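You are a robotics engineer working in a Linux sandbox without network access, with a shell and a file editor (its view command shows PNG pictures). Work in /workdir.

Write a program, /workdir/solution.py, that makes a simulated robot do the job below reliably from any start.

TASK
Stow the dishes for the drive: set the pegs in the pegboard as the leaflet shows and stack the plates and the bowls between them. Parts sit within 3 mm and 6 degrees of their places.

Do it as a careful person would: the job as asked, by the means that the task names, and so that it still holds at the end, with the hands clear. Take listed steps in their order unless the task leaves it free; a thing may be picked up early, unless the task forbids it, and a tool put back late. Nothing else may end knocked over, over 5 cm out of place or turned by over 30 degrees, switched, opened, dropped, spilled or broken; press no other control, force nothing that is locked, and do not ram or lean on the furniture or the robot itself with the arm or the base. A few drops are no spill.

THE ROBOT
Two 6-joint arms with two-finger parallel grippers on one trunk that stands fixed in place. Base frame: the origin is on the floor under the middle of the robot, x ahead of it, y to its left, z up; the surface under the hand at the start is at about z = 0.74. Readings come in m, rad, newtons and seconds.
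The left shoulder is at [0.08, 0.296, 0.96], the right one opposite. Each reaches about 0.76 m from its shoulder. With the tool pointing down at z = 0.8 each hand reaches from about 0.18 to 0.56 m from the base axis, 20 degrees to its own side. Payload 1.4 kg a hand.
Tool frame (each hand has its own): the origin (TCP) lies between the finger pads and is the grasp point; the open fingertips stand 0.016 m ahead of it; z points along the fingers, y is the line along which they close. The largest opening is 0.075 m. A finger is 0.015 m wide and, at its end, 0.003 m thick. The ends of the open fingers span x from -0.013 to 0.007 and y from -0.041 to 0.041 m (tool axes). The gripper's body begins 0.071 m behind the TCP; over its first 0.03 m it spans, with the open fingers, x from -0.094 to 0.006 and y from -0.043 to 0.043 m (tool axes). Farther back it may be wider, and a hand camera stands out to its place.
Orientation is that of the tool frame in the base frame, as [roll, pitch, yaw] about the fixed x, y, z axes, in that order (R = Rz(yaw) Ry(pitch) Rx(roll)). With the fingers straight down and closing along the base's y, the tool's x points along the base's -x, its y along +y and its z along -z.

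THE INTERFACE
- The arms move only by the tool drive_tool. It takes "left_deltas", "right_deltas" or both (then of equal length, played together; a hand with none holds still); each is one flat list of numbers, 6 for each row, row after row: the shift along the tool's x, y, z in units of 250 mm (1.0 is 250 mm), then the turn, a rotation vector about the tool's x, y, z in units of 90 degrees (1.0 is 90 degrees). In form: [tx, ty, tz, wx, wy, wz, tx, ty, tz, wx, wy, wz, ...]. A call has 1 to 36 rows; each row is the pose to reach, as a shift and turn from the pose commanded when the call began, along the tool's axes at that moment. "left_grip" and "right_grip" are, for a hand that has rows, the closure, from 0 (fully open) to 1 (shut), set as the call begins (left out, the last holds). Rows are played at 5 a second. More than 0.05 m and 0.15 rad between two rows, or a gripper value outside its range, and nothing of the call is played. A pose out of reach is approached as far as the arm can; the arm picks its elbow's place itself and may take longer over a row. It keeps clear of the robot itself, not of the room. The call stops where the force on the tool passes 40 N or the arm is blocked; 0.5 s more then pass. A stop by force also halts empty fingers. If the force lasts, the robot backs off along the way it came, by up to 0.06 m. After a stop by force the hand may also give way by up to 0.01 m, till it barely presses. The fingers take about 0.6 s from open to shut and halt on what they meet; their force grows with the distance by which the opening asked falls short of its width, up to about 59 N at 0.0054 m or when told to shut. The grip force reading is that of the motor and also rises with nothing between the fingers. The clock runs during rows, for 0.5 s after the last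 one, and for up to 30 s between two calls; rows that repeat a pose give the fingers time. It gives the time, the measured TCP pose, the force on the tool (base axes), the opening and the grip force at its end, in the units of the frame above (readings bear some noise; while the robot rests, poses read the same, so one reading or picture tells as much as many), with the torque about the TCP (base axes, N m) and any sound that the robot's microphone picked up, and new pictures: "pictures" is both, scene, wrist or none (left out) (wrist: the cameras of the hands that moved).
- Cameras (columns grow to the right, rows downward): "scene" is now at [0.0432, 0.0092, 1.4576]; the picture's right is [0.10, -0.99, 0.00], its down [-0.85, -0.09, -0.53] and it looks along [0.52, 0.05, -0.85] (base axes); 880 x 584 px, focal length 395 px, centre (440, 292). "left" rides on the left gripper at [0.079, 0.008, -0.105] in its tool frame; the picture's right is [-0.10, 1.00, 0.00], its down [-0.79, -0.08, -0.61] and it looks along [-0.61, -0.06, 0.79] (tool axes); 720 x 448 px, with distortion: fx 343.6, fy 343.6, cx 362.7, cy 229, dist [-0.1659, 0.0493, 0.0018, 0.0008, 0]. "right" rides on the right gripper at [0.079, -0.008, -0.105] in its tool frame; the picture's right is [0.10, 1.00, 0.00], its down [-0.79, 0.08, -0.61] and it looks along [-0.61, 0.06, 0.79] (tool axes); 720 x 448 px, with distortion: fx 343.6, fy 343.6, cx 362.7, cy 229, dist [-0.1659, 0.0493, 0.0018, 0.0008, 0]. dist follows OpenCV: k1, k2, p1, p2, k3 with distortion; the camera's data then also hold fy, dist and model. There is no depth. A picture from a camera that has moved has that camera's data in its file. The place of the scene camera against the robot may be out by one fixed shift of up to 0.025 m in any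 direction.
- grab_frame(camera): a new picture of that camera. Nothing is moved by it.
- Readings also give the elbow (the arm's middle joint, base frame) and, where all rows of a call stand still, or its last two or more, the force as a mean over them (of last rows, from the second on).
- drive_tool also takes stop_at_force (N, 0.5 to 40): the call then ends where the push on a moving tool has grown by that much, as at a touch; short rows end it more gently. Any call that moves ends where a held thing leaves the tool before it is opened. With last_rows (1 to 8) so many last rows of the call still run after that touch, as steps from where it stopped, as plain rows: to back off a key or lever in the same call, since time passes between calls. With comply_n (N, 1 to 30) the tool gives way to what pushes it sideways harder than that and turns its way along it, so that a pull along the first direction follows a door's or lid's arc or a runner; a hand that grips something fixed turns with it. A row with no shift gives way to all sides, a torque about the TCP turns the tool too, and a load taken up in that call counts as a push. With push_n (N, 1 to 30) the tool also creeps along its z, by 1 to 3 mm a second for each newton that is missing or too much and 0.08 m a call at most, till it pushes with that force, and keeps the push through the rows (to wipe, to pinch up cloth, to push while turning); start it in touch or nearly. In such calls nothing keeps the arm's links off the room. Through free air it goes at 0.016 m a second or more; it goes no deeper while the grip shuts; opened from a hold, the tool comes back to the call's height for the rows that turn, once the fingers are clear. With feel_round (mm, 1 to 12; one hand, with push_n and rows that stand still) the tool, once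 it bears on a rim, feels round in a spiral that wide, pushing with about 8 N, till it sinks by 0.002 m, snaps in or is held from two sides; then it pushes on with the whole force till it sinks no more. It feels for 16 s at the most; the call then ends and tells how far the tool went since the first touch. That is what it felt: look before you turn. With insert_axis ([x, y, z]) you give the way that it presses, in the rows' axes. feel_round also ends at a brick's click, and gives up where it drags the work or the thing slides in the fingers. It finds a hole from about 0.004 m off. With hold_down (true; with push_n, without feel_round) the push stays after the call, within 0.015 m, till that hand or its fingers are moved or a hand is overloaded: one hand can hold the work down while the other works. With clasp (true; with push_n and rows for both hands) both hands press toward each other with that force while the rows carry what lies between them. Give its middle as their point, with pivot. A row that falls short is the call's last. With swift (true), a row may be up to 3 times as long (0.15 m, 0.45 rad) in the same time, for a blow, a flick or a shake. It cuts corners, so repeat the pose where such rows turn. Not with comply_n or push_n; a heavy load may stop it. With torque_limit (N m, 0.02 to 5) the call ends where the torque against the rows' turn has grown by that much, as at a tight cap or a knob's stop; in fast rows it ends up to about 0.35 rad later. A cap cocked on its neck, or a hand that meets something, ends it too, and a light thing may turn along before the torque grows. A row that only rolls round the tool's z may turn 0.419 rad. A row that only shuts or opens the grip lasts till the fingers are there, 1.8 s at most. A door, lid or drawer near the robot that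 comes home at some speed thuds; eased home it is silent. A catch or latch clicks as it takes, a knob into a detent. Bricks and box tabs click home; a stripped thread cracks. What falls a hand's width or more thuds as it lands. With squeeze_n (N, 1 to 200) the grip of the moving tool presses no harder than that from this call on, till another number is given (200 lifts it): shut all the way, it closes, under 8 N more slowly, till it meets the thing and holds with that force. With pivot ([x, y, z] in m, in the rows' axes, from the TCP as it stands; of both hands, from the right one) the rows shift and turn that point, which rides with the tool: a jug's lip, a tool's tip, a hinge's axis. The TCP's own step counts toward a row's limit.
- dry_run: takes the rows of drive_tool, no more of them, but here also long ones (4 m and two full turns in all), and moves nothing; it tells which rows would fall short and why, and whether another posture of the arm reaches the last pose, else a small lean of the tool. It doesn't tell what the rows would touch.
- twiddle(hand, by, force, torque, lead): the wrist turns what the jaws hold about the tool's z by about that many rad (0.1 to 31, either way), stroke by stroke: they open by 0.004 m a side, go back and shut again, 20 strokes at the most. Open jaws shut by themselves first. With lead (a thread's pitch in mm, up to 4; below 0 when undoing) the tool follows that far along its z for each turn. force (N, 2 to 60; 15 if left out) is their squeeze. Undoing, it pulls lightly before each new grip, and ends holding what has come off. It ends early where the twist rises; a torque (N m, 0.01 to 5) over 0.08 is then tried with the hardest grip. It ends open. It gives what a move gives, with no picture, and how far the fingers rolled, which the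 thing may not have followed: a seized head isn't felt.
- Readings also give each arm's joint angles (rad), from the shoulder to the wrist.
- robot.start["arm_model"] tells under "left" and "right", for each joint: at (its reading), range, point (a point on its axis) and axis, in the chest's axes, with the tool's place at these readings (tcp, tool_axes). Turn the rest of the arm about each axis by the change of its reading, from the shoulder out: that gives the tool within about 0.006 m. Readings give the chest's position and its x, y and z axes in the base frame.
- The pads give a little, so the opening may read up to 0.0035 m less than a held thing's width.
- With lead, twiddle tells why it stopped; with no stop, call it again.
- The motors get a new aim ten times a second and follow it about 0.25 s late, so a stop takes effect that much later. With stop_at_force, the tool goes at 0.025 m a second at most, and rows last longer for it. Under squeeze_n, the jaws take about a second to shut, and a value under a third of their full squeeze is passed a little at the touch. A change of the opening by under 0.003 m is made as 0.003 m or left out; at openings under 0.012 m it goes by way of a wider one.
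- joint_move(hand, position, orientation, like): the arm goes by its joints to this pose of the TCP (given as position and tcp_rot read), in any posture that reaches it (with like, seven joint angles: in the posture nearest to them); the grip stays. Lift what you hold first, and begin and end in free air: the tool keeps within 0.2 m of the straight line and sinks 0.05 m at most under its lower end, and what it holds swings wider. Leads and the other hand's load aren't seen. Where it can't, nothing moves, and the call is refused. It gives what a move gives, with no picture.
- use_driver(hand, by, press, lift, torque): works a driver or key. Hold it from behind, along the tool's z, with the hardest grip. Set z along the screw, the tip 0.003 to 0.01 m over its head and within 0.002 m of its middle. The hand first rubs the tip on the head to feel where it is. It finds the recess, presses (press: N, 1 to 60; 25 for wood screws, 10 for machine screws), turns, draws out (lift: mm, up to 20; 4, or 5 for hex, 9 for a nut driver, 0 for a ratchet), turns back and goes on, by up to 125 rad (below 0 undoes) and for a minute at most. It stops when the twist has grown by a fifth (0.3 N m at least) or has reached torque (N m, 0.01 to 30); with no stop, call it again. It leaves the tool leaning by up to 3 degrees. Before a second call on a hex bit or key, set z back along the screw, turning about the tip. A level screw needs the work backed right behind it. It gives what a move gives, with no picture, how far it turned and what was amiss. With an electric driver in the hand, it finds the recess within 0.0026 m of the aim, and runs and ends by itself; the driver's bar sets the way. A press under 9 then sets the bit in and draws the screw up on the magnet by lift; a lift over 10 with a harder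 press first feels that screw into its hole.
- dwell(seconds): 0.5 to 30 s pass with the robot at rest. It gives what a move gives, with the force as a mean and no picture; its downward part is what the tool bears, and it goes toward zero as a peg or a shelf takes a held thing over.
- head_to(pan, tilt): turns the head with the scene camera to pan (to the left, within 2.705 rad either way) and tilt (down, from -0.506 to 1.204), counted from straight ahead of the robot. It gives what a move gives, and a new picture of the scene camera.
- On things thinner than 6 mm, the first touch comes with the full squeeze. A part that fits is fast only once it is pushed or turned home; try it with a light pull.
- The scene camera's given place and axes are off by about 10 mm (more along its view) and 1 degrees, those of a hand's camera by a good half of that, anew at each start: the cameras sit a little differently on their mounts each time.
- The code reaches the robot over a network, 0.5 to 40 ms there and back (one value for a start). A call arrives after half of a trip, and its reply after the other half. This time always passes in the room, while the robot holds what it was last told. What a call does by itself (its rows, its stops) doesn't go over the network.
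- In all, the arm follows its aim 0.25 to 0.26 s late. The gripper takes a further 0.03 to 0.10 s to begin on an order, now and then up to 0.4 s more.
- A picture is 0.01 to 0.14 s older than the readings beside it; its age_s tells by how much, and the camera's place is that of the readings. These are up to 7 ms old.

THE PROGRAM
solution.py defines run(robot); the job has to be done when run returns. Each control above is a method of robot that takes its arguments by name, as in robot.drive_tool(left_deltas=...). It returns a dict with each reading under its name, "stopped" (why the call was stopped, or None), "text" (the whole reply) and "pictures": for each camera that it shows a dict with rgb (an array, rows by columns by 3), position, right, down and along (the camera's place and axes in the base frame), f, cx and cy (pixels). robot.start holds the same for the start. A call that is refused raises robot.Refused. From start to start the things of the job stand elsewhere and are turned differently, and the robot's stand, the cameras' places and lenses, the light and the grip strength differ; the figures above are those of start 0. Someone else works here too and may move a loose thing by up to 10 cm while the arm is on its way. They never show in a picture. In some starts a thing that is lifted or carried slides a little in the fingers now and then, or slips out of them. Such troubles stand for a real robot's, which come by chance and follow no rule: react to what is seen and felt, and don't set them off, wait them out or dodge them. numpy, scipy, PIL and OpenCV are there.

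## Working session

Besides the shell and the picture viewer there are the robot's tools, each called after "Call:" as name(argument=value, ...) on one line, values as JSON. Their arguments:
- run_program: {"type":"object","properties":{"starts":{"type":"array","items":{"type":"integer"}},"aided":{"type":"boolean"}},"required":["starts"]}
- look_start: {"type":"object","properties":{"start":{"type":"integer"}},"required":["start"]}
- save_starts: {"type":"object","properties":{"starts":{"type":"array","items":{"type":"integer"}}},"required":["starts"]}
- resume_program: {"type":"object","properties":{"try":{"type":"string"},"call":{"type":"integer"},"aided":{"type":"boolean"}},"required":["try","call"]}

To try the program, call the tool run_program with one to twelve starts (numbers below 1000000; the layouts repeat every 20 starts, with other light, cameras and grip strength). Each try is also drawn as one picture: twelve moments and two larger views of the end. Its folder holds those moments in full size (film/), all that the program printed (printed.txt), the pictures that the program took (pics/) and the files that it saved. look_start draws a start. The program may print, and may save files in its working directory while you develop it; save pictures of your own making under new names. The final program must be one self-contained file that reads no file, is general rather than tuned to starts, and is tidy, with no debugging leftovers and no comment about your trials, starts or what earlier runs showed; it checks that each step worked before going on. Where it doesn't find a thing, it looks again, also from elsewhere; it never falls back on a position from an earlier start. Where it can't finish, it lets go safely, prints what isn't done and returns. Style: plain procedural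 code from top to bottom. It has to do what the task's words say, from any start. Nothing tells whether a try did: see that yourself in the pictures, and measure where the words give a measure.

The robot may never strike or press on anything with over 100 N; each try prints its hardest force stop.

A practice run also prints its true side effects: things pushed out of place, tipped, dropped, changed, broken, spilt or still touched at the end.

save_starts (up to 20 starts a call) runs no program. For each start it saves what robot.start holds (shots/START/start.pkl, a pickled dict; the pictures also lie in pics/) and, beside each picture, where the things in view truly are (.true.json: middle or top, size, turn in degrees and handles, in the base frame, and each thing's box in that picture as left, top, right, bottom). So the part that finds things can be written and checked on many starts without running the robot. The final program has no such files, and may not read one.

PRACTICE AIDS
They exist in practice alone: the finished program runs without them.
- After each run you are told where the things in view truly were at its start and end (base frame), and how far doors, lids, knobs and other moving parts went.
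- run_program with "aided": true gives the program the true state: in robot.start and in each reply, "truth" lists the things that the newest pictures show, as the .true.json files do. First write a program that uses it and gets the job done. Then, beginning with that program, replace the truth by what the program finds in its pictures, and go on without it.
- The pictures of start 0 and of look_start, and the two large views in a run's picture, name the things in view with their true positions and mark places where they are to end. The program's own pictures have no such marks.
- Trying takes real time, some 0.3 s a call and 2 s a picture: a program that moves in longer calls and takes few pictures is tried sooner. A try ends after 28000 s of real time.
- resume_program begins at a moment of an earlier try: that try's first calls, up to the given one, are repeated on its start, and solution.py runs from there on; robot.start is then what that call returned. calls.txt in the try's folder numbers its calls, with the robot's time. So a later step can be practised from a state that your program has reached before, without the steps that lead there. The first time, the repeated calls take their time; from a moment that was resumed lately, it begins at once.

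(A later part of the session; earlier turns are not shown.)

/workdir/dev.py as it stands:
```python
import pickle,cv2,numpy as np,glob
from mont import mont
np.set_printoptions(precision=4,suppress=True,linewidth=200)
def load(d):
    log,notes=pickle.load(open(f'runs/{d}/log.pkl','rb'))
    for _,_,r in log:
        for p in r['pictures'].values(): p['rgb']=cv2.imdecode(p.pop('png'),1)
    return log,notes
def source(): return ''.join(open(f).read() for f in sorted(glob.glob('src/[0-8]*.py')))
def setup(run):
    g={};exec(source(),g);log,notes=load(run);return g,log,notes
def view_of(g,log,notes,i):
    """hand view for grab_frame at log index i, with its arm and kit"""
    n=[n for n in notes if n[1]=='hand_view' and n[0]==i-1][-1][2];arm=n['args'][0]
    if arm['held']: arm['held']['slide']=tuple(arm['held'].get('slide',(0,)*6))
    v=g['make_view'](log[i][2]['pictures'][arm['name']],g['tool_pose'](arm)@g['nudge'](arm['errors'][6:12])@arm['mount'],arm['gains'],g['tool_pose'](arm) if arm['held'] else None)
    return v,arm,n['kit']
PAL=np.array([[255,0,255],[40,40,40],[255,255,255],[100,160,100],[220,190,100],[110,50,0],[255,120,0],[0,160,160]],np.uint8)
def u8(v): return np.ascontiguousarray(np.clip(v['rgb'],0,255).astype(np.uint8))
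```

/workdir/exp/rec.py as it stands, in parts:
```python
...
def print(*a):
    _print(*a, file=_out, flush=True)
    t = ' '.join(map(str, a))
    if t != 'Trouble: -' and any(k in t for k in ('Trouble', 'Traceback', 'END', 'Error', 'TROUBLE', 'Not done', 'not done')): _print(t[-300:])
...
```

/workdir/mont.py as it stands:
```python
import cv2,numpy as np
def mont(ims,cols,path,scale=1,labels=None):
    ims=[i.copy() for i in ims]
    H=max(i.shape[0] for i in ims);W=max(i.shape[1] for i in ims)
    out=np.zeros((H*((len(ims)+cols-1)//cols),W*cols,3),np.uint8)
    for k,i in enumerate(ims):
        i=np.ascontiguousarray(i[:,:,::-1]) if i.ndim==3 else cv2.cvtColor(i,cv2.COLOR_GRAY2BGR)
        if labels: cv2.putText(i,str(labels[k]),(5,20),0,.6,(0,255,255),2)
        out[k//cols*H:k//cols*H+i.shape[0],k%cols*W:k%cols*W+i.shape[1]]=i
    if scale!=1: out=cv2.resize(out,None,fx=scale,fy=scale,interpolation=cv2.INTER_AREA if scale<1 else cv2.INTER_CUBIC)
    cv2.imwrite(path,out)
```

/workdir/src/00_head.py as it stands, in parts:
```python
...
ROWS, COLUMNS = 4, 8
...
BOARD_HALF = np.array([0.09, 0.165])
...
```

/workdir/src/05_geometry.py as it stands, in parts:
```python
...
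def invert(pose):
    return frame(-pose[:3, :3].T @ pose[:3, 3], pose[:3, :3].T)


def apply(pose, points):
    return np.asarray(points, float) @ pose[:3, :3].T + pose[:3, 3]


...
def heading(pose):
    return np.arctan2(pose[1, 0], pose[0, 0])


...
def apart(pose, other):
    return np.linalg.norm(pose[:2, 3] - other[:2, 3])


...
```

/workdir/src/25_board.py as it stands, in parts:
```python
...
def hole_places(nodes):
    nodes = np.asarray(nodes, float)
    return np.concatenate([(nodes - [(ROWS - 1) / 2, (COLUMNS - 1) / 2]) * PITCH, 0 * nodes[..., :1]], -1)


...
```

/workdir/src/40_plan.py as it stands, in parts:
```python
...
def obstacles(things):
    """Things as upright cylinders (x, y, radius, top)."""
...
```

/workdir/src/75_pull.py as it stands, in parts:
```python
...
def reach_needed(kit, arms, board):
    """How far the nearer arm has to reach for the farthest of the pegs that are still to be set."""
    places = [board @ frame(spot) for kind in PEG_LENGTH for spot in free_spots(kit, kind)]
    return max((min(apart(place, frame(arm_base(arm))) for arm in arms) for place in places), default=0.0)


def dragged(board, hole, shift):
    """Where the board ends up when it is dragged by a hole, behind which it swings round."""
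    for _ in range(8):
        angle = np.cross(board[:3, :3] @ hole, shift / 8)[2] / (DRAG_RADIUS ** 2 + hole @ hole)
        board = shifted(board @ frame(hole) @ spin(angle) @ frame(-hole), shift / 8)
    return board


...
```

Call:
run_program(starts=[100,101,102,103,104,105,106,107,108,109,110,111], aided=true)

```text
start 100: the program ran to its end; ended at 612 s after 472 calls; force stops 0; side effects: none; picture: runs/030_start100/film.png
truly, at the start (base frame, m): dish pegboard middle [0.53, 0.131, 0.747], turned -89.0 degrees; short peg middle [0.362, 0.232, 0.771], turned -88.0 degrees; short peg middle [0.365, 0.153, 0.771], turned -88.0 degrees; short peg middle [0.366, 0.113, 0.771], turned -88.0 degrees; short peg middle [0.371, -0.007, 0.771], turned -88.0 degrees; tall peg middle [0.363, 0.192, 0.786], turned -88.0 degrees; tall peg middle [0.368, 0.073, 0.786], turned -88.0 degrees; tall peg middle [0.37, 0.033, 0.786], turned -88.0 degrees; tall peg middle [0.373, -0.047, 0.786], turned -88.0 degrees; camping plate middle [0.411, 0.399, 0.755], turned -100.0 degrees; camping plate middle [0.584, 0.402, 0.755], turned -91.0 degrees; camping bowl middle [0.385, -0.168, 0.764], turned -89.0 degrees; camping bowl middle [0.542, -0.254, 0.764], turned -100.0 degrees; camping bowl middle [0.589, -0.129, 0.764], turned -94.0 degrees; door side cookie middle [0.44, -0.465, 0.801], turned -90.0 degrees; window side cookie middle [0.515, -0.465, 0.801], turned 90.0 degrees
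truly, at the end (base frame, m): dish pegboard middle [0.53, 0.131, 0.747], turned -89.0 degrees; short peg middle [0.467, 0.269, 0.769], turned -87.0 degrees; short peg middle [0.47, 0.149, 0.769], turned -61.0 degrees; short peg middle [0.59, 0.152, 0.769], turned -60.0 degrees; short peg middle [0.586, 0.272, 0.769], turned -87.0 degrees; tall peg middle [0.473, 0.029, 0.784], turned -106.0 degrees; tall peg middle [0.554, -0.009, 0.784], turned -87.0 degrees; tall peg middle [0.511, 0.111, 0.784], turned -51.0 degrees; tall peg middle [0.592, 0.073, 0.784], turned -61.0 degrees; camping plate middle [0.528, 0.211, 0.769], turned -153.0 degrees; camping plate middle [0.528, 0.21, 0.778], turned -138.0 degrees; camping bowl middle [0.532, 0.051, 0.778], turned -89.0 degrees; camping bowl middle [0.534, 0.051, 0.798], turned -64.0 degrees; camping bowl middle [0.533, 0.051, 0.788], turned -75.0 degrees; door side cookie middle [0.44, -0.465, 0.801], turned -90.0 degrees; window side cookie middle [0.515, -0.465, 0.801], turned 90.0 degrees
END t=612 real=1120

start 101: the program ran to its end; ended at 634 s after 470 calls; force stops 0; side effects: none; picture: runs/030_start101/film.png
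truly, at the start (base frame, m): dish pegboard middle [0.552, -0.03, 0.747], turned -91.0 degrees; short peg middle [0.386, 0.086, 0.771], turned -98.0 degrees; short peg middle [0.375, 0.007, 0.771], turned -98.0 degrees; short peg middle [0.37, -0.033, 0.771], turned -98.0 degrees; short peg middle [0.354, -0.152, 0.771], turned -98.0 degrees; tall peg middle [0.381, 0.046, 0.786], turned -98.0 degrees; tall peg middle [0.365, -0.072, 0.786], turned -98.0 degrees; tall peg middle [0.36, -0.112, 0.786], turned -98.0 degrees; tall peg middle [0.349, -0.191, 0.786], turned -98.0 degrees; camping plate middle [0.404, 0.231, 0.755], turned -89.0 degrees; camping plate middle [0.596, 0.268, 0.755], turned -78.0 degrees; camping bowl middle [0.377, -0.312, 0.764], turned -87.0 degrees; camping bowl middle [0.578, -0.413, 0.764], turned -80.0 degrees; camping bowl middle [0.519, -0.28, 0.764], turned -93.0 degrees; peg holder middle [0.367, -0.053, 0.748], turned -98.0 degrees
truly, at the end (base frame, m): dish pegboard middle [0.552, -0.03, 0.747], turned -91.0 degrees; short peg middle [0.612, -0.01, 0.769], turned -88.0 degrees; short peg middle [0.494, 0.111, 0.769], turned -72.0 degrees; short peg middle [0.614, 0.11, 0.769], turned -61.0 degrees; short peg middle [0.492, -0.009, 0.769], turned -70.0 degrees; tall peg middle [0.571, -0.17, 0.784], turned -124.0 degrees; tall peg middle [0.532, -0.05, 0.784], turned -106.0 degrees; tall peg middle [0.612, -0.09, 0.784], turned -115.0 degrees; tall peg middle [0.492, -0.129, 0.784], turned -98.0 degrees; camping plate middle [0.554, 0.051, 0.769], turned -98.0 degrees; camping plate middle [0.554, 0.05, 0.778], turned -107.0 degrees; camping bowl middle [0.551, -0.11, 0.798], turned -68.0 degrees; camping bowl middle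 [0.551, -0.11, 0.788], turned -43.0 degrees; camping bowl middle [0.551, -0.11, 0.778], turned -75.0 degrees; door side cookie middle [0.44, -0.615, 0.801], turned -90.0 degrees
END t=634 real=1130

start 102: the program ran to its end; ended at 650 s after 484 calls; force stops 0; side effects: none; picture: runs/030_start102/film.png
truly, at the start (base frame, m): dish pegboard middle [0.501, 0.124, 0.747], turned -93.0 degrees; short peg middle [0.359, 0.263, 0.771], turned -91.0 degrees; short peg middle [0.358, 0.183, 0.771], turned -91.0 degrees; short peg middle [0.357, 0.143, 0.771], turned -91.0 degrees; short peg middle [0.354, 0.023, 0.771], turned -91.0 degrees; tall peg middle [0.358, 0.223, 0.786], turned -91.0 degrees; tall peg middle [0.356, 0.103, 0.786], turned -91.0 degrees; tall peg middle [0.355, 0.063, 0.786], turned -91.0 degrees; tall peg middle [0.353, -0.017, 0.786], turned -91.0 degrees; camping plate middle [0.347, 0.437, 0.755], turned -82.0 degrees; camping plate middle [0.547, 0.438, 0.755], turned 20.0 degrees; camping bowl middle [0.342, -0.127, 0.764], turned -89.0 degrees; camping bowl middle [0.418, -0.272, 0.764], turned -80.0 degrees; camping bowl middle [0.487, -0.114, 0.764], turned -90.0 degrees; peg holder middle [0.356, 0.123, 0.748], turned -91.0 degrees
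truly, at the end (base frame, m): dish pegboard middle [0.501, 0.124, 0.747], turned -93.0 degrees; short peg middle [0.449, 0.268, 0.769], turned -139.0 degrees; short peg middle [0.562, 0.141, 0.769], turned -59.0 degrees; short peg middle [0.443, 0.148, 0.769], turned -67.0 degrees; short peg middle [0.569, 0.26, 0.769], turned -40.0 degrees; tall peg middle [0.48, 0.106, 0.784], turned -85.0 degrees; tall peg middle [0.512, -0.016, 0.784], turned -85.0 degrees; tall peg middle [0.435, 0.028, 0.784], turned -85.0 degrees; tall peg middle [0.557, 0.061, 0.784], turned -67.0 degrees; camping plate middle [0.507, 0.204, 0.778], turned -156.0 degrees; camping plate middle [0.507, 0.204, 0.769], turned -28.0 degrees; camping bowl middle [0.495, 0.045, 0.778], turned -81.0 degrees; camping bowl middle [0.496, 0.044, 0.798], turned -49.0 degrees; camping bowl middle [0.495, 0.045, 0.788], turned -39.0 degrees; door side cookie middle [0.39, -0.465, 0.801], turned -90.0 degrees; window side cookie middle [0.465, -0.465, 0.801], turned 90.0 degrees
END t=650 real=1213

start 103: the program ran to its end; ended at 654 s after 487 calls; force stops 0; side effects: none; picture: runs/030_start103/film.png
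truly, at the start (base frame, m): dish pegboard middle [0.547, -0.046, 0.747], turned -88.0 degrees; short peg middle [0.386, 0.088, 0.771], turned -95.0 degrees; short peg middle [0.379, 0.008, 0.771], turned -95.0 degrees; short peg middle [0.376, -0.032, 0.771], turned -95.0 degrees; short peg middle [0.367, -0.151, 0.771], turned -95.0 degrees; tall peg middle [0.383, 0.048, 0.786], turned -95.0 degrees; tall peg middle [0.373, -0.072, 0.786], turned -95.0 degrees; tall peg middle [0.37, -0.112, 0.786], turned -95.0 degrees; tall peg middle [0.364, -0.191, 0.786], turned -95.0 degrees; camping plate middle [0.399, 0.246, 0.755], turned -92.0 degrees; camping plate middle [0.677, 0.231, 0.755], turned 72.0 degrees; camping bowl middle [0.379, -0.308, 0.764], turned -96.0 degrees; camping bowl middle [0.517, -0.42, 0.764], turned -75.0 degrees; camping bowl middle [0.576, -0.286, 0.764], turned -86.0 degrees; peg holder middle [0.375, -0.052, 0.748], turned -95.0 degrees; door side cookie middle [0.44, -0.615, 0.801], turned -90.0 degrees
truly, at the end (base frame, m): dish pegboard middle [0.548, -0.046, 0.747], turned -88.0 degrees; short peg middle [0.607, -0.024, 0.769], turned -93.0 degrees; short peg middle [0.483, 0.092, 0.769], turned -67.0 degrees; short peg middle [0.603, 0.096, 0.769], turned -67.0 degrees; short peg middle [0.487, -0.028, 0.769], turned -39.0 degrees; tall peg middle [0.528, -0.067, 0.784], turned -111.0 degrees; tall peg middle [0.572, -0.186, 0.784], turned -120.0 degrees; tall peg middle [0.609, -0.104, 0.784], turned -111.0 degrees; tall peg middle [0.491, -0.148, 0.784], turned -93.0 degrees; camping plate middle [0.547, 0.033, 0.769], turned -101.0 degrees; camping plate middle [0.546, 0.033, 0.778], turned 57.0 degrees; camping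 bowl middle [0.551, -0.126, 0.788], turned -85.0 degrees; camping bowl middle [0.551, -0.126, 0.778], turned -37.0 degrees; camping bowl middle [0.551, -0.125, 0.798], turned -67.0 degrees; door side cookie middle [0.44, -0.615, 0.801], turned -90.0 degrees; window side cookie middle [0.515, -0.615, 0.801], turned 90.0 degrees
END t=654 real=1211

start 104: the program ran to its end; ended at 736 s after 567 calls; force stops 0; side effects: none; picture: runs/030_start104/film.png
truly, at the start (base frame, m): dish pegboard middle [0.578, 0.104, 0.747], turned -91.0 degrees; short peg middle [0.387, 0.233, 0.771], turned -92.0 degrees; short peg middle [0.384, 0.153, 0.771], turned -92.0 degrees; short peg middle [0.383, 0.113, 0.771], turned -92.0 degrees; short peg middle [0.378, -0.007, 0.771], turned -92.0 degrees; tall peg middle [0.385, 0.193, 0.786], turned -92.0 degrees; tall peg middle [0.381, 0.073, 0.786], turned -92.0 degrees; tall peg middle [0.38, 0.033, 0.786], turned -92.0 degrees; tall peg middle [0.377, -0.047, 0.786], turned -92.0 degrees; camping plate middle [0.423, 0.377, 0.755], turned -96.0 degrees; camping plate middle [0.615, 0.408, 0.755], turned -68.0 degrees; camping bowl middle [0.383, -0.145, 0.764], turned -103.0 degrees; camping bowl middle [0.518, -0.262, 0.764], turned 87.0 degrees; camping bowl middle [0.56, -0.136, 0.764], turned -93.0 degrees; peg holder middle [0.382, 0.093, 0.748], turned -92.0 degrees; door side cookie middle [0.44, -0.465, 0.801], turned -90.0 degrees
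truly, at the end (base frame, m): dish pegboard middle [0.578, 0.104, 0.747], turned -91.0 degrees; short peg middle [0.638, 0.122, 0.769], turned -95.0 degrees; short peg middle [0.521, 0.245, 0.769], turned -49.0 degrees; short peg middle [0.641, 0.242, 0.769], turned -41.0 degrees; short peg middle [0.518, 0.125, 0.769], turned -94.0 degrees; tall peg middle [0.557, 0.084, 0.784], turned -86.0 degrees; tall peg middle [0.636, 0.042, 0.784], turned -77.0 degrees; tall peg middle [0.594, -0.037, 0.784], turned -112.0 degrees; tall peg middle [0.515, 0.006, 0.784], turned -85.0 degrees; camping plate middle [0.579, 0.184, 0.769], turned -144.0 degrees; camping plate middle [0.579, 0.184, 0.778], turned -106.0 degrees; camping bowl middle [0.576, 0.024, 0.778], turned -115.0 degrees; camping bowl middle [0.575, 0.022, 0.798], turned 119.0 degrees; camping bowl middle [0.576, 0.023, 0.788], turned -69.0 degrees; door side cookie middle [0.44, -0.465, 0.801], turned -90.0 degrees; window side cookie middle [0.515, -0.465, 0.801], turned 90.0 degrees
END t=736 real=1332

start 105: the program ran to its end; ended at 675 s after 507 calls; force stops 0; side effects: none; picture: runs/030_start105/film.png
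truly, at the start (base frame, m): dish pegboard middle [0.624, 0.168, 0.747], turned -97.0 degrees; short peg middle [0.47, 0.295, 0.771], turned -99.0 degrees; short peg middle [0.458, 0.216, 0.771], turned -99.0 degrees; short peg middle [0.452, 0.177, 0.771], turned -99.0 degrees; short peg middle [0.433, 0.058, 0.771], turned -99.0 degrees; tall peg middle [0.464, 0.256, 0.786], turned -99.0 degrees; tall peg middle [0.445, 0.137, 0.786], turned -99.0 degrees; tall peg middle [0.439, 0.098, 0.786], turned -99.0 degrees; tall peg middle [0.427, 0.018, 0.786], turned -99.0 degrees; camping plate middle [0.479, 0.48, 0.755], turned -92.0 degrees; camping plate middle [0.684, 0.474, 0.755], turned -62.0 degrees; camping bowl middle [0.442, -0.077, 0.764], turned -91.0 degrees; camping bowl middle [0.583, -0.226, 0.764], turned -59.0 degrees; camping bowl middle [0.598, -0.08, 0.764], turned -91.0 degrees; door side cookie middle [0.49, -0.415, 0.801], turned -90.0 degrees; window side cookie middle [0.565, -0.415, 0.801], turned 90.0 degrees
truly, at the end (base frame, m): dish pegboard middle [0.625, 0.168, 0.747], turned -97.0 degrees; short peg middle [0.701, 0.3, 0.769], turned -80.0 degrees; short peg middle [0.567, 0.195, 0.769], turned -105.0 degrees; short peg middle [0.687, 0.18, 0.769], turned -88.0 degrees; short peg middle [0.581, 0.314, 0.769], turned -88.0 degrees; tall peg middle [0.677, 0.101, 0.784], turned -106.0 degrees; tall peg middle [0.602, 0.15, 0.784], turned -88.0 degrees; tall peg middle [0.553, 0.075, 0.784], turned -97.0 degrees; tall peg middle [0.628, 0.027, 0.784], turned -87.0 degrees; camping plate middle [0.634, 0.247, 0.769], turned -107.0 degrees; camping plate middle [0.634, 0.248, 0.778], turned -88.0 degrees; camping bowl middle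 [0.615, 0.088, 0.778], turned -25.0 degrees; camping bowl middle [0.614, 0.088, 0.798], turned -28.0 degrees; camping bowl middle [0.615, 0.089, 0.788], turned -40.0 degrees; door side cookie middle [0.49, -0.415, 0.801], turned -90.0 degrees; window side cookie middle [0.565, -0.415, 0.801], turned 90.0 degrees
END t=675 real=1215

start 106: the program ran to its end; ended at 664 s after 499 calls; force stops 0; side effects: none; picture: runs/030_start106/film.png
truly, at the start (base frame, m): dish pegboard middle [0.582, 0.03, 0.747], turned -94.0 degrees; short peg middle [0.42, 0.175, 0.771], turned -90.0 degrees; short peg middle [0.42, 0.095, 0.771], turned -90.0 degrees; short peg middle [0.42, 0.055, 0.771], turned -90.0 degrees; short peg middle [0.421, -0.065, 0.771], turned -90.0 degrees; tall peg middle [0.42, 0.135, 0.786], turned -90.0 degrees; tall peg middle [0.42, 0.015, 0.786], turned -90.0 degrees; tall peg middle [0.421, -0.025, 0.786], turned -90.0 degrees; tall peg middle [0.421, -0.105, 0.786], turned -90.0 degrees; camping plate middle [0.433, 0.342, 0.755], turned -86.0 degrees; camping plate middle [0.63, 0.306, 0.755], turned -84.0 degrees; camping bowl middle [0.384, -0.275, 0.764], turned -83.0 degrees; camping bowl middle [0.595, -0.354, 0.764], turned -101.0 degrees; camping bowl middle [0.555, -0.226, 0.764], turned -83.0 degrees; door side cookie middle [0.44, -0.565, 0.801], turned -90.0 degrees; window side cookie middle [0.515, -0.565, 0.801], turned 90.0 degrees
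truly, at the end (base frame, m): dish pegboard middle [0.582, 0.03, 0.747], turned -94.0 degrees; short peg middle [0.643, 0.046, 0.769], turned -91.0 degrees; short peg middle [0.531, 0.174, 0.769], turned -102.0 degrees; short peg middle [0.651, 0.166, 0.769], turned -84.0 degrees; short peg middle [0.524, 0.054, 0.769], turned -111.0 degrees; tall peg middle [0.561, 0.011, 0.784], turned -111.0 degrees; tall peg middle [0.593, -0.111, 0.784], turned -111.0 degrees; tall peg middle [0.638, -0.034, 0.784], turned -101.0 degrees; tall peg middle [0.515, -0.066, 0.784], turned -84.0 degrees; camping plate middle [0.588, 0.11, 0.769], turned -127.0 degrees; camping plate middle [0.587, 0.109, 0.778], turned -114.0 degrees; camping bowl middle [0.577, -0.05, 0.798], turned -58.0 degrees; camping bowl middle [0.576, -0.051, 0.788], turned -58.0 degrees; camping bowl middle [0.577, -0.05, 0.778], turned -48.0 degrees; door side cookie middle [0.44, -0.565, 0.801], turned -90.0 degrees; window side cookie middle [0.515, -0.565, 0.801], turned 90.0 degrees
END t=664 real=1186

start 107: the program ran to its end; ended at 702 s after 540 calls; force stops 0; side effects: none; picture: runs/030_start107/film.png
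truly, at the start (base frame, m): dish pegboard middle [0.521, 0.137, 0.747], turned -91.0 degrees; short peg middle [0.35, 0.256, 0.771], turned -86.0 degrees; short peg middle [0.355, 0.176, 0.771], turned -86.0 degrees; short peg middle [0.358, 0.136, 0.771], turned -86.0 degrees; short peg middle [0.367, 0.017, 0.771], turned -86.0 degrees; tall peg middle [0.353, 0.216, 0.786], turned -86.0 degrees; tall peg middle [0.361, 0.097, 0.786], turned -86.0 degrees; tall peg middle [0.364, 0.057, 0.786], turned -86.0 degrees; tall peg middle [0.37, -0.023, 0.786], turned -86.0 degrees; camping plate middle [0.379, 0.413, 0.755], turned -87.0 degrees; camping plate middle [0.63, 0.4, 0.755], turned -87.0 degrees; camping bowl middle [0.331, -0.157, 0.764], turned -90.0 degrees; camping bowl middle [0.505, -0.283, 0.764], turned -95.0 degrees; camping bowl middle [0.495, -0.133, 0.764], turned -90.0 degrees; door side cookie middle [0.39, -0.465, 0.801], turned -90.0 degrees; window side cookie middle [0.465, -0.465, 0.801], turned 90.0 degrees
truly, at the end (base frame, m): dish pegboard middle [0.521, 0.137, 0.747], turned -91.0 degrees; short peg middle [0.464, 0.278, 0.769], turned -134.0 degrees; short peg middle [0.461, 0.158, 0.769], turned -62.0 degrees; short peg middle [0.581, 0.156, 0.769], turned -62.0 degrees; short peg middle [0.584, 0.276, 0.769], turned -88.0 degrees; tall peg middle [0.5, 0.118, 0.784], turned -80.0 degrees; tall peg middle [0.537, -0.003, 0.784], turned -89.0 degrees; tall peg middle [0.458, 0.038, 0.784], turned -80.0 degrees; tall peg middle [0.58, 0.076, 0.784], turned -71.0 degrees; camping plate middle [0.523, 0.218, 0.769], turned -143.0 degrees; camping plate middle [0.522, 0.217, 0.778], turned -132.0 degrees; camping bowl middle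 [0.518, 0.058, 0.778], turned -85.0 degrees; camping bowl middle [0.52, 0.057, 0.798], turned -53.0 degrees; camping bowl middle [0.519, 0.058, 0.788], turned -104.0 degrees; door side cookie middle [0.39, -0.465, 0.801], turned -90.0 degrees; window side cookie middle [0.465, -0.465, 0.801], turned 90.0 degrees
Trouble: the left arm was held up (stopped in row 8 (left hand): the held thing left the tool; the commanded pose is now the measured one)
END t=702 real=1288

start 108: the program ran to its end; ended at 676 s after 512 calls; force stops 0; side effects: none; picture: runs/030_start108/film.png
truly, at the start (base frame, m): dish pegboard middle [0.59, -0.025, 0.747], turned -92.0 degrees; short peg middle [0.377, 0.127, 0.771], turned -88.0 degrees; short peg middle [0.381, 0.047, 0.771], turned -88.0 degrees; short peg middle [0.382, 0.007, 0.771], turned -88.0 degrees; short peg middle [0.388, -0.113, 0.771], turned -88.0 degrees; tall peg middle [0.379, 0.087, 0.786], turned -88.0 degrees; tall peg middle [0.384, -0.033, 0.786], turned -88.0 degrees; tall peg middle [0.386, -0.073, 0.786], turned -88.0 degrees; tall peg middle [0.389, -0.152, 0.786], turned -88.0 degrees; camping plate middle [0.389, 0.247, 0.755], turned -93.0 degrees; camping plate middle [0.59, 0.313, 0.755], turned 158.0 degrees; camping bowl middle [0.382, -0.305, 0.764], turned -92.0 degrees; camping bowl middle [0.529, -0.41, 0.764], turned -71.0 degrees; camping bowl middle [0.577, -0.276, 0.764], turned -79.0 degrees; peg holder middle [0.383, -0.013, 0.748], turned -88.0 degrees
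truly, at the end (base frame, m): dish pegboard middle [0.59, -0.025, 0.747], turned -92.0 degrees; short peg middle [0.655, 0.112, 0.769], turned -81.0 degrees; short peg middle [0.53, -0.003, 0.769], turned -90.0 degrees; short peg middle [0.535, 0.117, 0.769], turned -63.0 degrees; short peg middle [0.651, -0.007, 0.769], turned -73.0 degrees; tall peg middle [0.605, -0.166, 0.784], turned -126.0 degrees; tall peg middle [0.569, -0.045, 0.784], turned -99.0 degrees; tall peg middle [0.647, -0.088, 0.784], turned -107.0 degrees; tall peg middle [0.526, -0.123, 0.784], turned -99.0 degrees; camping plate middle [0.592, 0.055, 0.769], turned -113.0 degrees; camping plate middle [0.593, 0.054, 0.778], turned 118.0 degrees; camping bowl middle [0.588, -0.106, 0.788], turned -66.0 degrees; camping bowl middle [0.588, -0.106, 0.798], turned -27.0 degrees; camping bowl middle [0.587, -0.105, 0.778], turned -74.0 degrees; door side cookie middle [0.44, -0.615, 0.801], turned -90.0 degrees; window side cookie middle [0.515, -0.615, 0.801], turned 90.0 degrees
END t=676 real=1219

start 109: the program ran to its end; ended at 671 s after 516 calls; force stops 0; side effects: none; picture: runs/030_start109/film.png
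truly, at the start (base frame, m): dish pegboard middle [0.518, -0.025, 0.747], turned -91.0 degrees; short peg middle [0.327, 0.125, 0.771], turned -85.0 degrees; short peg middle [0.334, 0.045, 0.771], turned -85.0 degrees; short peg middle [0.337, 0.005, 0.771], turned -85.0 degrees; short peg middle [0.347, -0.114, 0.771], turned -85.0 degrees; tall peg middle [0.33, 0.085, 0.786], turned -85.0 degrees; tall peg middle [0.34, -0.035, 0.786], turned -85.0 degrees; tall peg middle [0.343, -0.075, 0.786], turned -85.0 degrees; tall peg middle [0.35, -0.154, 0.786], turned -85.0 degrees; camping plate middle [0.351, 0.278, 0.755], turned -91.0 degrees; camping plate middle [0.552, 0.272, 0.755], turned -113.0 degrees; camping bowl middle [0.404, -0.267, 0.764], turned -80.0 degrees; camping bowl middle [0.44, -0.422, 0.764], turned -120.0 degrees; camping bowl middle [0.543, -0.267, 0.764], turned -90.0 degrees; peg holder middle [0.339, -0.015, 0.748], turned -85.0 degrees
truly, at the end (base frame, m): dish pegboard middle [0.518, -0.025, 0.747], turned -91.0 degrees; short peg middle [0.579, -0.006, 0.769], turned -71.0 degrees; short peg middle [0.461, 0.116, 0.769], turned -70.0 degrees; short peg middle [0.581, 0.114, 0.769], turned -61.0 degrees; short peg middle [0.459, -0.004, 0.769], turned -43.0 degrees; tall peg middle [0.498, -0.045, 0.784], turned -115.0 degrees; tall peg middle [0.456, -0.124, 0.784], turned -106.0 degrees; tall peg middle [0.577, -0.086, 0.784], turned -97.0 degrees; tall peg middle [0.535, -0.165, 0.784], turned -97.0 degrees; camping plate middle [0.521, 0.054, 0.778], turned -167.0 degrees; camping plate middle [0.521, 0.055, 0.769], turned -142.0 degrees; camping bowl middle [0.517, -0.105, 0.798], turned -64.0 degrees; camping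 bowl middle [0.517, -0.105, 0.778], turned -88.0 degrees; camping bowl middle [0.518, -0.105, 0.788], turned -74.0 degrees; door side cookie middle [0.39, -0.615, 0.801], turned -90.0 degrees; window side cookie middle [0.465, -0.615, 0.801], turned 90.0 degrees
END t=671 real=1225

start 110: the program ran to its end; ended at 860 s after 641 calls; force stops 0; side effects: none; picture: runs/030_start110/film.png
truly, at the start (base frame, m): dish pegboard middle [0.676, 0.056, 0.747], turned -84.0 degrees; short peg middle [0.495, 0.224, 0.771], turned -99.0 degrees; short peg middle [0.483, 0.145, 0.771], turned -99.0 degrees; short peg middle [0.477, 0.105, 0.771], turned -99.0 degrees; short peg middle [0.458, -0.013, 0.771], turned -99.0 degrees; tall peg middle [0.489, 0.184, 0.786], turned -99.0 degrees; tall peg middle [0.471, 0.066, 0.786], turned -99.0 degrees; tall peg middle [0.464, 0.026, 0.786], turned -99.0 degrees; tall peg middle [0.452, -0.053, 0.786], turned -99.0 degrees; camping plate middle [0.521, 0.377, 0.755], turned -80.0 degrees; camping plate middle [0.727, 0.382, 0.755], turned -95.0 degrees; camping bowl middle [0.471, -0.194, 0.764], turned -81.0 degrees; camping bowl middle [0.648, -0.323, 0.764], turned -93.0 degrees; camping bowl middle [0.692, -0.193, 0.764], turned -86.0 degrees; door side cookie middle [0.54, -0.515, 0.801], turned -90.0 degrees; peg holder middle [0.474, 0.086, 0.748], turned -99.0 degrees
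truly, at the end (base frame, m): dish pegboard middle [0.61, 0.063, 0.747], turned -101.0 degrees; short peg middle [0.673, 0.071, 0.769], turned -102.0 degrees; short peg middle [0.555, 0.094, 0.769], turned -105.0 degrees; short peg middle [0.696, 0.189, 0.769], turned -84.0 degrees; short peg middle [0.578, 0.211, 0.769], turned -101.0 degrees; tall peg middle [0.657, -0.008, 0.784], turned -120.0 degrees; tall peg middle [0.532, -0.024, 0.784], turned -111.0 degrees; tall peg middle [0.603, -0.079, 0.784], turned -111.0 degrees; tall peg middle [0.586, 0.047, 0.784], turned -74.0 degrees; camping plate middle [0.626, 0.141, 0.769], turned -128.0 degrees; camping plate middle [0.625, 0.141, 0.778], turned -153.0 degrees; camping bowl middle [0.595, -0.016, 0.778], turned -54.0 degrees; camping bowl middle [0.595, -0.015, 0.788], turned -72.0 degrees; camping bowl middle [0.595, -0.015, 0.798], turned -87.0 degrees; door side cookie middle [0.54, -0.515, 0.801], turned -90.0 degrees
Trouble: the right arm was held up (stopped in row 10 (right hand): the held thing left the tool; the commanded pose is now the measured one)
Trouble: the right arm was held up (stopped in row 11 (right hand): the held thing left the tool; the commanded pose is now the measured one)
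END t=860 real=1501

start 111: the program ran to its end; ended at 572 s after 419 calls; force stops 0; side effects: none; picture: runs/030_start111/film.png
truly, at the start (base frame, m): dish pegboard middle [0.532, 0.033, 0.747], turned -86.0 degrees; short peg middle [0.361, 0.139, 0.771], turned -95.0 degrees; short peg middle [0.355, 0.06, 0.771], turned -95.0 degrees; short peg middle [0.351, 0.02, 0.771], turned -95.0 degrees; short peg middle [0.342, -0.1, 0.771], turned -95.0 degrees; tall peg middle [0.358, 0.099, 0.786], turned -95.0 degrees; tall peg middle [0.348, -0.02, 0.786], turned -95.0 degrees; tall peg middle [0.345, -0.06, 0.786], turned -95.0 degrees; tall peg middle [0.338, -0.14, 0.786], turned -95.0 degrees; camping plate middle [0.379, 0.327, 0.755], turned -85.0 degrees; camping plate middle [0.584, 0.306, 0.755], turned -81.0 degrees; camping bowl middle [0.326, -0.26, 0.764], turned -80.0 degrees; camping bowl middle [0.48, -0.385, 0.764], turned -85.0 degrees; camping bowl middle [0.581, -0.228, 0.764], turned -77.0 degrees; peg holder middle [0.35, 0.0, 0.748], turned -95.0 degrees
truly, at the end (base frame, m): dish pegboard middle [0.532, 0.033, 0.747], turned -86.0 degrees; short peg middle [0.59, 0.058, 0.769], turned -81.0 degrees; short peg middle [0.462, 0.169, 0.769], turned -54.0 degrees; short peg middle [0.582, 0.177, 0.769], turned -56.0 degrees; short peg middle [0.47, 0.049, 0.769], turned -126.0 degrees; tall peg middle [0.596, -0.022, 0.784], turned -117.0 degrees; tall peg middle [0.513, 0.012, 0.784], turned -108.0 degrees; tall peg middle [0.562, -0.105, 0.784], turned -116.0 degrees; tall peg middle [0.48, -0.071, 0.784], turned -99.0 degrees; camping plate middle [0.527, 0.113, 0.769], turned -117.0 degrees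; camping plate middle [0.526, 0.114, 0.778], turned -113.0 degrees; camping bowl middle [0.538, -0.047, 0.798], turned -91.0 degrees; camping bowl middle [0.538, -0.047, 0.778], turned -41.0 degrees; camping bowl middle [0.538, -0.047, 0.788], turned -55.0 degrees; door side cookie middle [0.39, -0.565, 0.801], turned -90.0 degrees; window side cookie middle [0.465, -0.565, 0.801], turned 90.0 degrees
END t=572 real=1049
```

```bash
cd /workdir; python3 ev.py 030; cat ev.py; python3 rel4.py 030 | tail -15; for r in runs/030*; do echo $r $(grep "check_place fault" $r/trace.txt | awk '{print $4}' | tr '\n' ' '); done
```

```text
030_start100 pegs 8 max 0.8 z [769, 784] | 0.4@15 0.7@24 (-0.3,-0.1) | 0.6@24 0.6@34 1.5@44 (0.5,0.3)
030_start101 pegs 8 max 0.6 z [769, 784] | 1.1@15 1.0@24 (0.9,0.1) | 0.7@24 0.7@34 0.7@44 (-0.6,-0.4)
030_start102 pegs 8 max 0.9 z [769, 784] | 1.4@15 1.4@24 (1.4,-0.3) | 1.1@24 1.1@34 0.7@44 (-0.7,-0.0)
030_start103 pegs 8 max 0.6 z [769, 784] | 2.2@15 1.4@24 (1.5,-0.9) | 0.9@24 0.9@34 1.4@44 (0.9,0.4)
030_start104 pegs 8 max 0.9 z [769, 784] | 0.7@15 0.7@24 (-0.5,0.4) | 0.6@24 0.8@34 1.7@44 (0.2,-0.6)
030_start105 pegs 8 max 0.8 z [769, 784] | 0.2@15 0.8@24 (0.0,0.3) | 0.3@24 0.7@34 1.1@44 (-0.4,-0.0)
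030_start106 pegs 8 max 0.6 z [769, 784] | 0.8@15 0.9@24 (0.3,-0.3) | 0.3@24 1.4@34 0.3@44 (-0.1,-0.5)
030_start107 pegs 8 max 0.8 z [769, 784] | 1.0@15 0.5@24 (0.1,0.4) | 1.1@24 0.8@34 1.2@44 (0.2,0.5)
030_start108 pegs 8 max 0.8 z [769, 784] | 0.9@15 0.6@24 (-0.3,-0.1) | 0.4@24 1.4@34 1.4@44 (0.9,-0.3)
030_start109 pegs 8 max 0.6 z [769, 784] | 1.2@15 1.5@24 (1.2,-0.5) | 0.3@24 1.3@34 0.3@44 (0.7,-0.0)
030_start110 pegs 8 max 0.6 z [769, 784] | 0.7@15 0.4@24 (0.2,-0.1) | 0.3@24 0.9@34 0.9@44 (0.2,0.6)
030_start111 pegs 8 max 0.8 z [769, 784] | 0.9@15 0.9@24 (0.4,0.3) | 0.7@24 0.7@34 0.7@44 (0.3,-0.6)
import sys,pickle,glob,numpy as np
from dev import source
exec(source())
for d in sorted(sum((glob.glob('runs/'+a+'*') for a in sys.argv[1:]),[]),key=lambda d:(d[:9],len(d),d)):
    try: log,notes=pickle.load(open(d+'/log.pkl','rb'))
    except Exception as e: print(d,e);continue
    T=[r['truth'] for n,kw,r in log if 'truth' in r and 'scene' in r['pictures']]
    if not T: print(d,'no truth');continue
    T=T[-1];T=T['things'] if isinstance(T,dict) else T
    f=lambda n:np.array([t['centre'] for t in T if n in t['name']])
    b=[t for t in T if 'pegboard' in t['name']][0];B=frame([*b['centre'][:2],.754],turn(np.radians(b['yaw']+90)*UP))
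    N=hole_places(PEG_NODES['short']+PEG_NODES['tall']);P=f(' peg')[:,:];P=np.array([t['centre'] for t in T if t['name'] in('short peg','tall peg')])
    for _ in range(2):
        L=apply(invert(B),P);k=np.linalg.norm(L[:,None,:2]-N[None,:,:2],axis=2).argmin(1)
        x=least_squares(lambda x:np.r_[(apply(B@nudge([x[0],x[1],0,0,0,x[2]]),N[k])-P)[:,:2].ravel()/.0005,x[:2]/.0004,x[2]/.006],np.zeros(3),loss='soft_l1').x;B=B@nudge([x[0],x[1],0,0,0,x[2]])
    e=np.linalg.norm((apply(invert(B),P)-N[k])[:,:2],axis=1)*1000
    o='%s pegs %d max %.1f z %s'%(d[5:],len(P),e.max(),sorted(set(np.round(P[:,2]*1000).astype(int).tolist())))
    for kind in DISH:
        D=apply(invert(B),f(kind));D=D[D[:,2].argsort()];E=(D-hole_places(STACK_NODE[kind]))*1000
        o+=' | '+' '.join('%.1f@%d'%(np.hypot(*x[:2]),round(x[2])) for x in E)+' (%.1f,%.1f)'%tuple(E[:,:2].mean(0))
    print(o)
runs/030_start100 0.11 0.07 0.07 0.10 0.21 0.21 0.14 0.07 0.18 0.15 0.13 0.33 0.55
runs/030_start101 0.13 0.13 0.19 0.30 0.09 0.13 0.06 0.20 0.25 0.14 0.32 0.29 0.29
runs/030_start102 0.22 0.12 0.12 0.07 0.34 0.17 0.09 0.33 0.24 0.21 0.48 0.40 0.15
runs/030_start103 0.12 0.08 0.16 0.04 0.15 0.20 0.10 0.20 0.65 0.47 0.23 0.30 0.45
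runs/030_start104 0.07 0.07 0.10 0.12 0.08 0.15 0.12 0.06 0.45 0.39 0.21 0.45 0.67
runs/030_start105 0.18 0.08 0.18 0.08 0.11 0.05 0.10 0.14 0.17 0.10 0.22 0.26 0.35
runs/030_start106 0.07 0.09 0.22 0.10 0.09 0.11 0.03 0.09 0.08 0.25 0.09 0.43 0.10
runs/030_start107 0.10 0.11 0.13 0.17 0.08 0.13 0.13 0.27 0.24 0.08 0.31 0.36 0.33
runs/030_start108 0.12 0.23 0.25 0.11 0.06 0.04 0.03 0.11 0.11 0.16 0.29 0.27 0.47
runs/030_start109 0.20 0.07 0.12 0.15 0.09 0.20 0.11 0.29 0.22 0.31 0.08 0.54 0.26
runs/030_start110 0.05 0.07 0.07 0.14 0.19 0.09 0.13 0.08 0.35 0.13 0.39 0.75 0.23 0.41
runs/030_start111 0.06 0.09 0.15 0.14 0.20 0.20 0.06 0.22 0.16 0.26 0.11 0.44 0.38Traceback (most recent call last):
  File "/workdir/rel4.py", line 20, in <module>
    rows.append((kind,cl*1000,depth*1000,np.linalg.norm(jump)*1000,c[:2]@out,np.hypot(*c[:2]),h['higher'],d[5:],i))
                                                                                              ~^^^^^^^^^^
KeyError: 'higher'
```

```bash
cd /workdir && cat > tmp/pl.py <<'E'
from dev import *
g={};exec(source(),g);globals().update(g)
for rn in sorted(glob.glob('runs/030_start*'))+sorted(glob.glob('runs/021_start*'))+sorted(glob.glob('runs/025_start*')):
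    log,notes=pickle.load(open(rn+'/log.pkl','rb'))
    k=[k for i,t,k in notes if t=='survey'][0];kit,arms=k['kit'],k['arms']
    r=reach_needed(kit,arms,kit['board']);print(rn[5:],int(rn.split('start')[1])%20,round(r,3),end='; ')
    if r>.685:
        k=[k for i,t,k in notes if t=='take'][0];kit,arms=k['kit'],k['arms']
        loose, options = obstacles(kit["loose"]), []
        for hole in hole_places([(0, column) for column in range(COLUMNS)]):
            for shift in np.mgrid[-0.1:0:0.005, -0.06:0.061:0.01, :1].reshape(3, -1).T:
                board = dragged(kit["board"], hole, shift)
                beside = np.abs(apply(invert(board), loose[:, :3])[:, :2]) - BOARD_HALF
                gap = np.min(np.linalg.norm(np.maximum(beside, 0), axis=1) - np.maximum(loose[:, 2], 0.025))
                if gap>.01: options.append((reach_needed(kit,arms,board),apart(board,kit['board']),np.degrees(heading(board)-heading(kit['board'])),hole[1],*shift[:2]))
        o=np.array(options);print()
        for lim in (.03,.035,.04,.045,.05,.06,.07):
            s=o[o[:,1]<lim];print('  ',lim,s[s[:,0].argmin()])
E
PYTHONPATH=.:$PYTHONPATH python3 tmp/pl.py; grep "plan\|drag" runs/030_start110/trace.txt | cut -c1-160; grep " plan " runs/030_start105/trace.txt | cut -c1-160
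```

```text
030_start100 0 0.568; 030_start101 1 0.617; 030_start102 2 0.533; 030_start103 3 0.613; 030_start104 4 0.629; 030_start105 5 0.646; 030_start106 6 0.647; 030_start107 7 0.563; 030_start108 8 0.654; 030_start109 9 0.594; 030_start110 10 0.742; 
   0.03 [  0.7007   0.0295 -10.4333  -0.14    -0.055    0.01  ]
   0.035 [  0.696    0.0343 -12.886   -0.14    -0.065    0.02  ]
   0.04 [  0.6875   0.0387 -13.0039  -0.14    -0.07     0.01  ]
   0.045 [  0.6824   0.0431 -15.4448  -0.14    -0.08     0.02  ]
   0.05 [  0.6773   0.0484 -17.9081  -0.14    -0.09     0.03  ]
   0.06 [  0.6684   0.0591 -15.2486  -0.1     -0.085    0.02  ]
   0.07 [  0.6571   0.0698 -18.4167  -0.1     -0.1      0.03  ]
030_start111 11 0.603; 021_start11 11 0.604; 021_start12 12 0.636; 021_start18 18 0.513; 021_start20 0 0.568; 021_start21 1 0.617; 021_start22 2 0.532; 021_start23 3 0.612; 021_start33 13 0.541; 021_start39 19 0.673; 021_start4 4 0.628; 021_start5 5 0.647; 021_start9 9 0.591; 025_start10 10 0.743; 
   0.03 [  0.702    0.0292 -10.4651  -0.14    -0.055    0.01  ]
   0.035 [  0.6975   0.0342 -12.9054  -0.14    -0.065    0.02  ]
   0.04 [  0.6885   0.0398 -14.6318  -0.14    -0.075    0.02  ]
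   0.045 [  0.684    0.0427 -15.4853  -0.14    -0.08     0.02  ]
   0.05 [  0.679    0.0481 -17.9394  -0.14    -0.09     0.03  ]
   0.06 [  0.6699   0.0588 -15.3237  -0.1     -0.085    0.02  ]
   0.07 [  0.6587   0.0694 -18.4965  -0.1     -0.1      0.03  ]
025_start19 19 0.673; 025_start26 6 0.647; 025_start27 7 0.563; 025_start28 8 0.654; 025_start30 10 0.743; 
   0.03 [  0.7011   0.0295 -10.4229  -0.14    -0.055    0.01  ]
   0.035 [  0.6964   0.0344 -12.8793  -0.14    -0.065    0.02  ]
   0.04 [  0.6878   0.0388 -12.9874  -0.14    -0.07     0.01  ]
   0.045 [  0.6828   0.0432 -15.4315  -0.14    -0.08     0.02  ]
   0.05 [  0.6776   0.0485 -17.8976  -0.14    -0.09     0.03  ]
   0.06 [  0.6687   0.0592 -15.2246  -0.1     -0.085    0.02  ]
   0.07 [  0.6572   0.0699 -18.3911  -0.1     -0.1      0.03  ]
025_start34 14 0.612; 025_start35 15 0.533; 025_start36 16 0.596; 025_start37 17 0.569; 025_start38 18 0.514; 025_start50 10 0.743; 
   0.03 [  0.7021   0.0293 -10.4544  -0.14    -0.055    0.01  ]
   0.035 [  0.6976   0.0342 -12.8991  -0.14    -0.065    0.02  ]
   0.04 [  0.6886   0.0399 -14.6207  -0.14    -0.075    0.02  ]
   0.045 [  0.684    0.0428 -15.4718  -0.14    -0.08     0.02  ]
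   0.05 [  0.6788   0.049  -17.154   -0.14    -0.09     0.02  ]
   0.06 [  0.67     0.0589 -15.2983  -0.1     -0.085    0.02  ]
   0.07 [  0.6587   0.0696 -18.4696  -0.1     -0.1      0.03  ]
26    plan_pull ([-60.0, -100.0, 0.0], [-100.0, 30.0, 0.0], [604.5, 57.7], -12.8)
26    plan ('right', 4.1, [481.7, 140.5, 756.1], [623.9, -56.5, 754.0], -45.0)
47 drag [616.7, -59.2, 785.4]
59    drag [518.3, -28.3, 785.6]
64    plan ('left', 4.4, [475.0, 101.2, 756.1], [690.7, 186.2, 754.0], -50.0)
87    plan ('left', 4.5, [494.7, 219.4, 756.1], [667.0, 68.5, 754.0], -55.0)
123    plan ('left', 1.7, [455.1, -17.7, 756.0], [573.1, 209.9, 754.0], -25.0)
151    plan ('left', 0.9, [527.2, -28.5, 756.1], [549.4, 92.2, 754.0], -35.0)
175    plan ('right', 5.3, [489.3, 180.2, 755.9], [651.2, -9.9, 754.0], -55.0)
206    plan ('right', 1.3, [462.2, 22.2, 755.8], [596.2, -80.4, 754.0], -35.0)
255    plan ('left', 1.9, [448.8, -56.9, 755.8], [580.7, 45.1, 754.0], -40.0)
281    plan ('right', 0.9, [469.0, 61.6, 755.8], [525.7, -25.4, 754.0], -30.0)
310    plan ('left', 2.2, [522.9, 371.6, 770.3], [620.0, 139.2, 783.8], -9.0)
347    plan ('left', 4.2, [728.3, 374.5, 770.1], [620.0, 139.2, 793.0], -26.9)
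385    plan ('right', 2.1, [465.4, -198.4, 788.2], [588.4, -17.7, 801.8], -9.0)
398    plan ('right', 2.6, [433.6, -271.0, 788.2], [588.4, -17.7, 801.8], -18.0)
468    plan ('right', 1.9, [641.5, -329.2, 788.0], [588.4, -17.7, 811.8], -18.0)
482    plan ('right', 2.4, [596.6, -266.6, 788.1], [588.4, -17.7, 811.8], -18.0)
570    plan ('right', 2.5, [686.8, -200.5, 787.9], [588.4, -17.7, 821.8], -26.9)
26    plan ('left', 4.3, [479.0, 309.0, 756.1], [709.0, 312.9, 754.0], -50.0)
96    plan ('left', 3.2, [460.3, 190.4, 756.1], [694.9, 193.7, 754.0], -50.0)
116    plan ('left', 1.5, [441.5, 71.5, 756.1], [589.8, 327.0, 754.0], -25.0)
142    plan ('left', 0.9, [466.3, 229.6, 756.1], [575.7, 207.8, 754.0], -25.0)
172    plan ('left', 4.1, [473.1, 269.7, 755.8], [685.6, 114.3, 754.0], -50.0)
196    plan ('left', 3.0, [435.7, 31.9, 755.8], [636.5, 39.5, 754.0], -50.0)
218    plan ('left', 0.8, [454.4, 150.9, 755.8], [610.8, 163.4, 754.0], -35.0)
253    plan ('left', 0.3, [448.2, 111.4, 755.8], [561.7, 88.6, 754.0], -30.0)
279    plan ('left', 1.9, [488.4, 493.3, 770.6], [642.3, 260.3, 783.8], -9.0)
322    plan ('left', 2.6, [693.7, 487.3, 770.2], [642.3, 260.3, 793.0], -18.0)
357    plan ('left', 2.0, [449.8, -63.3, 788.1], [623.6, 101.4, 801.8], -9.0)
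396    plan ('left', 3.9, [605.6, -67.1, 788.0], [623.6, 101.4, 811.8], -26.9)
438    plan ('right', 7.1, [590.9, -213.0, 787.9], [623.6, 101.4, 821.8], -35.6)
```

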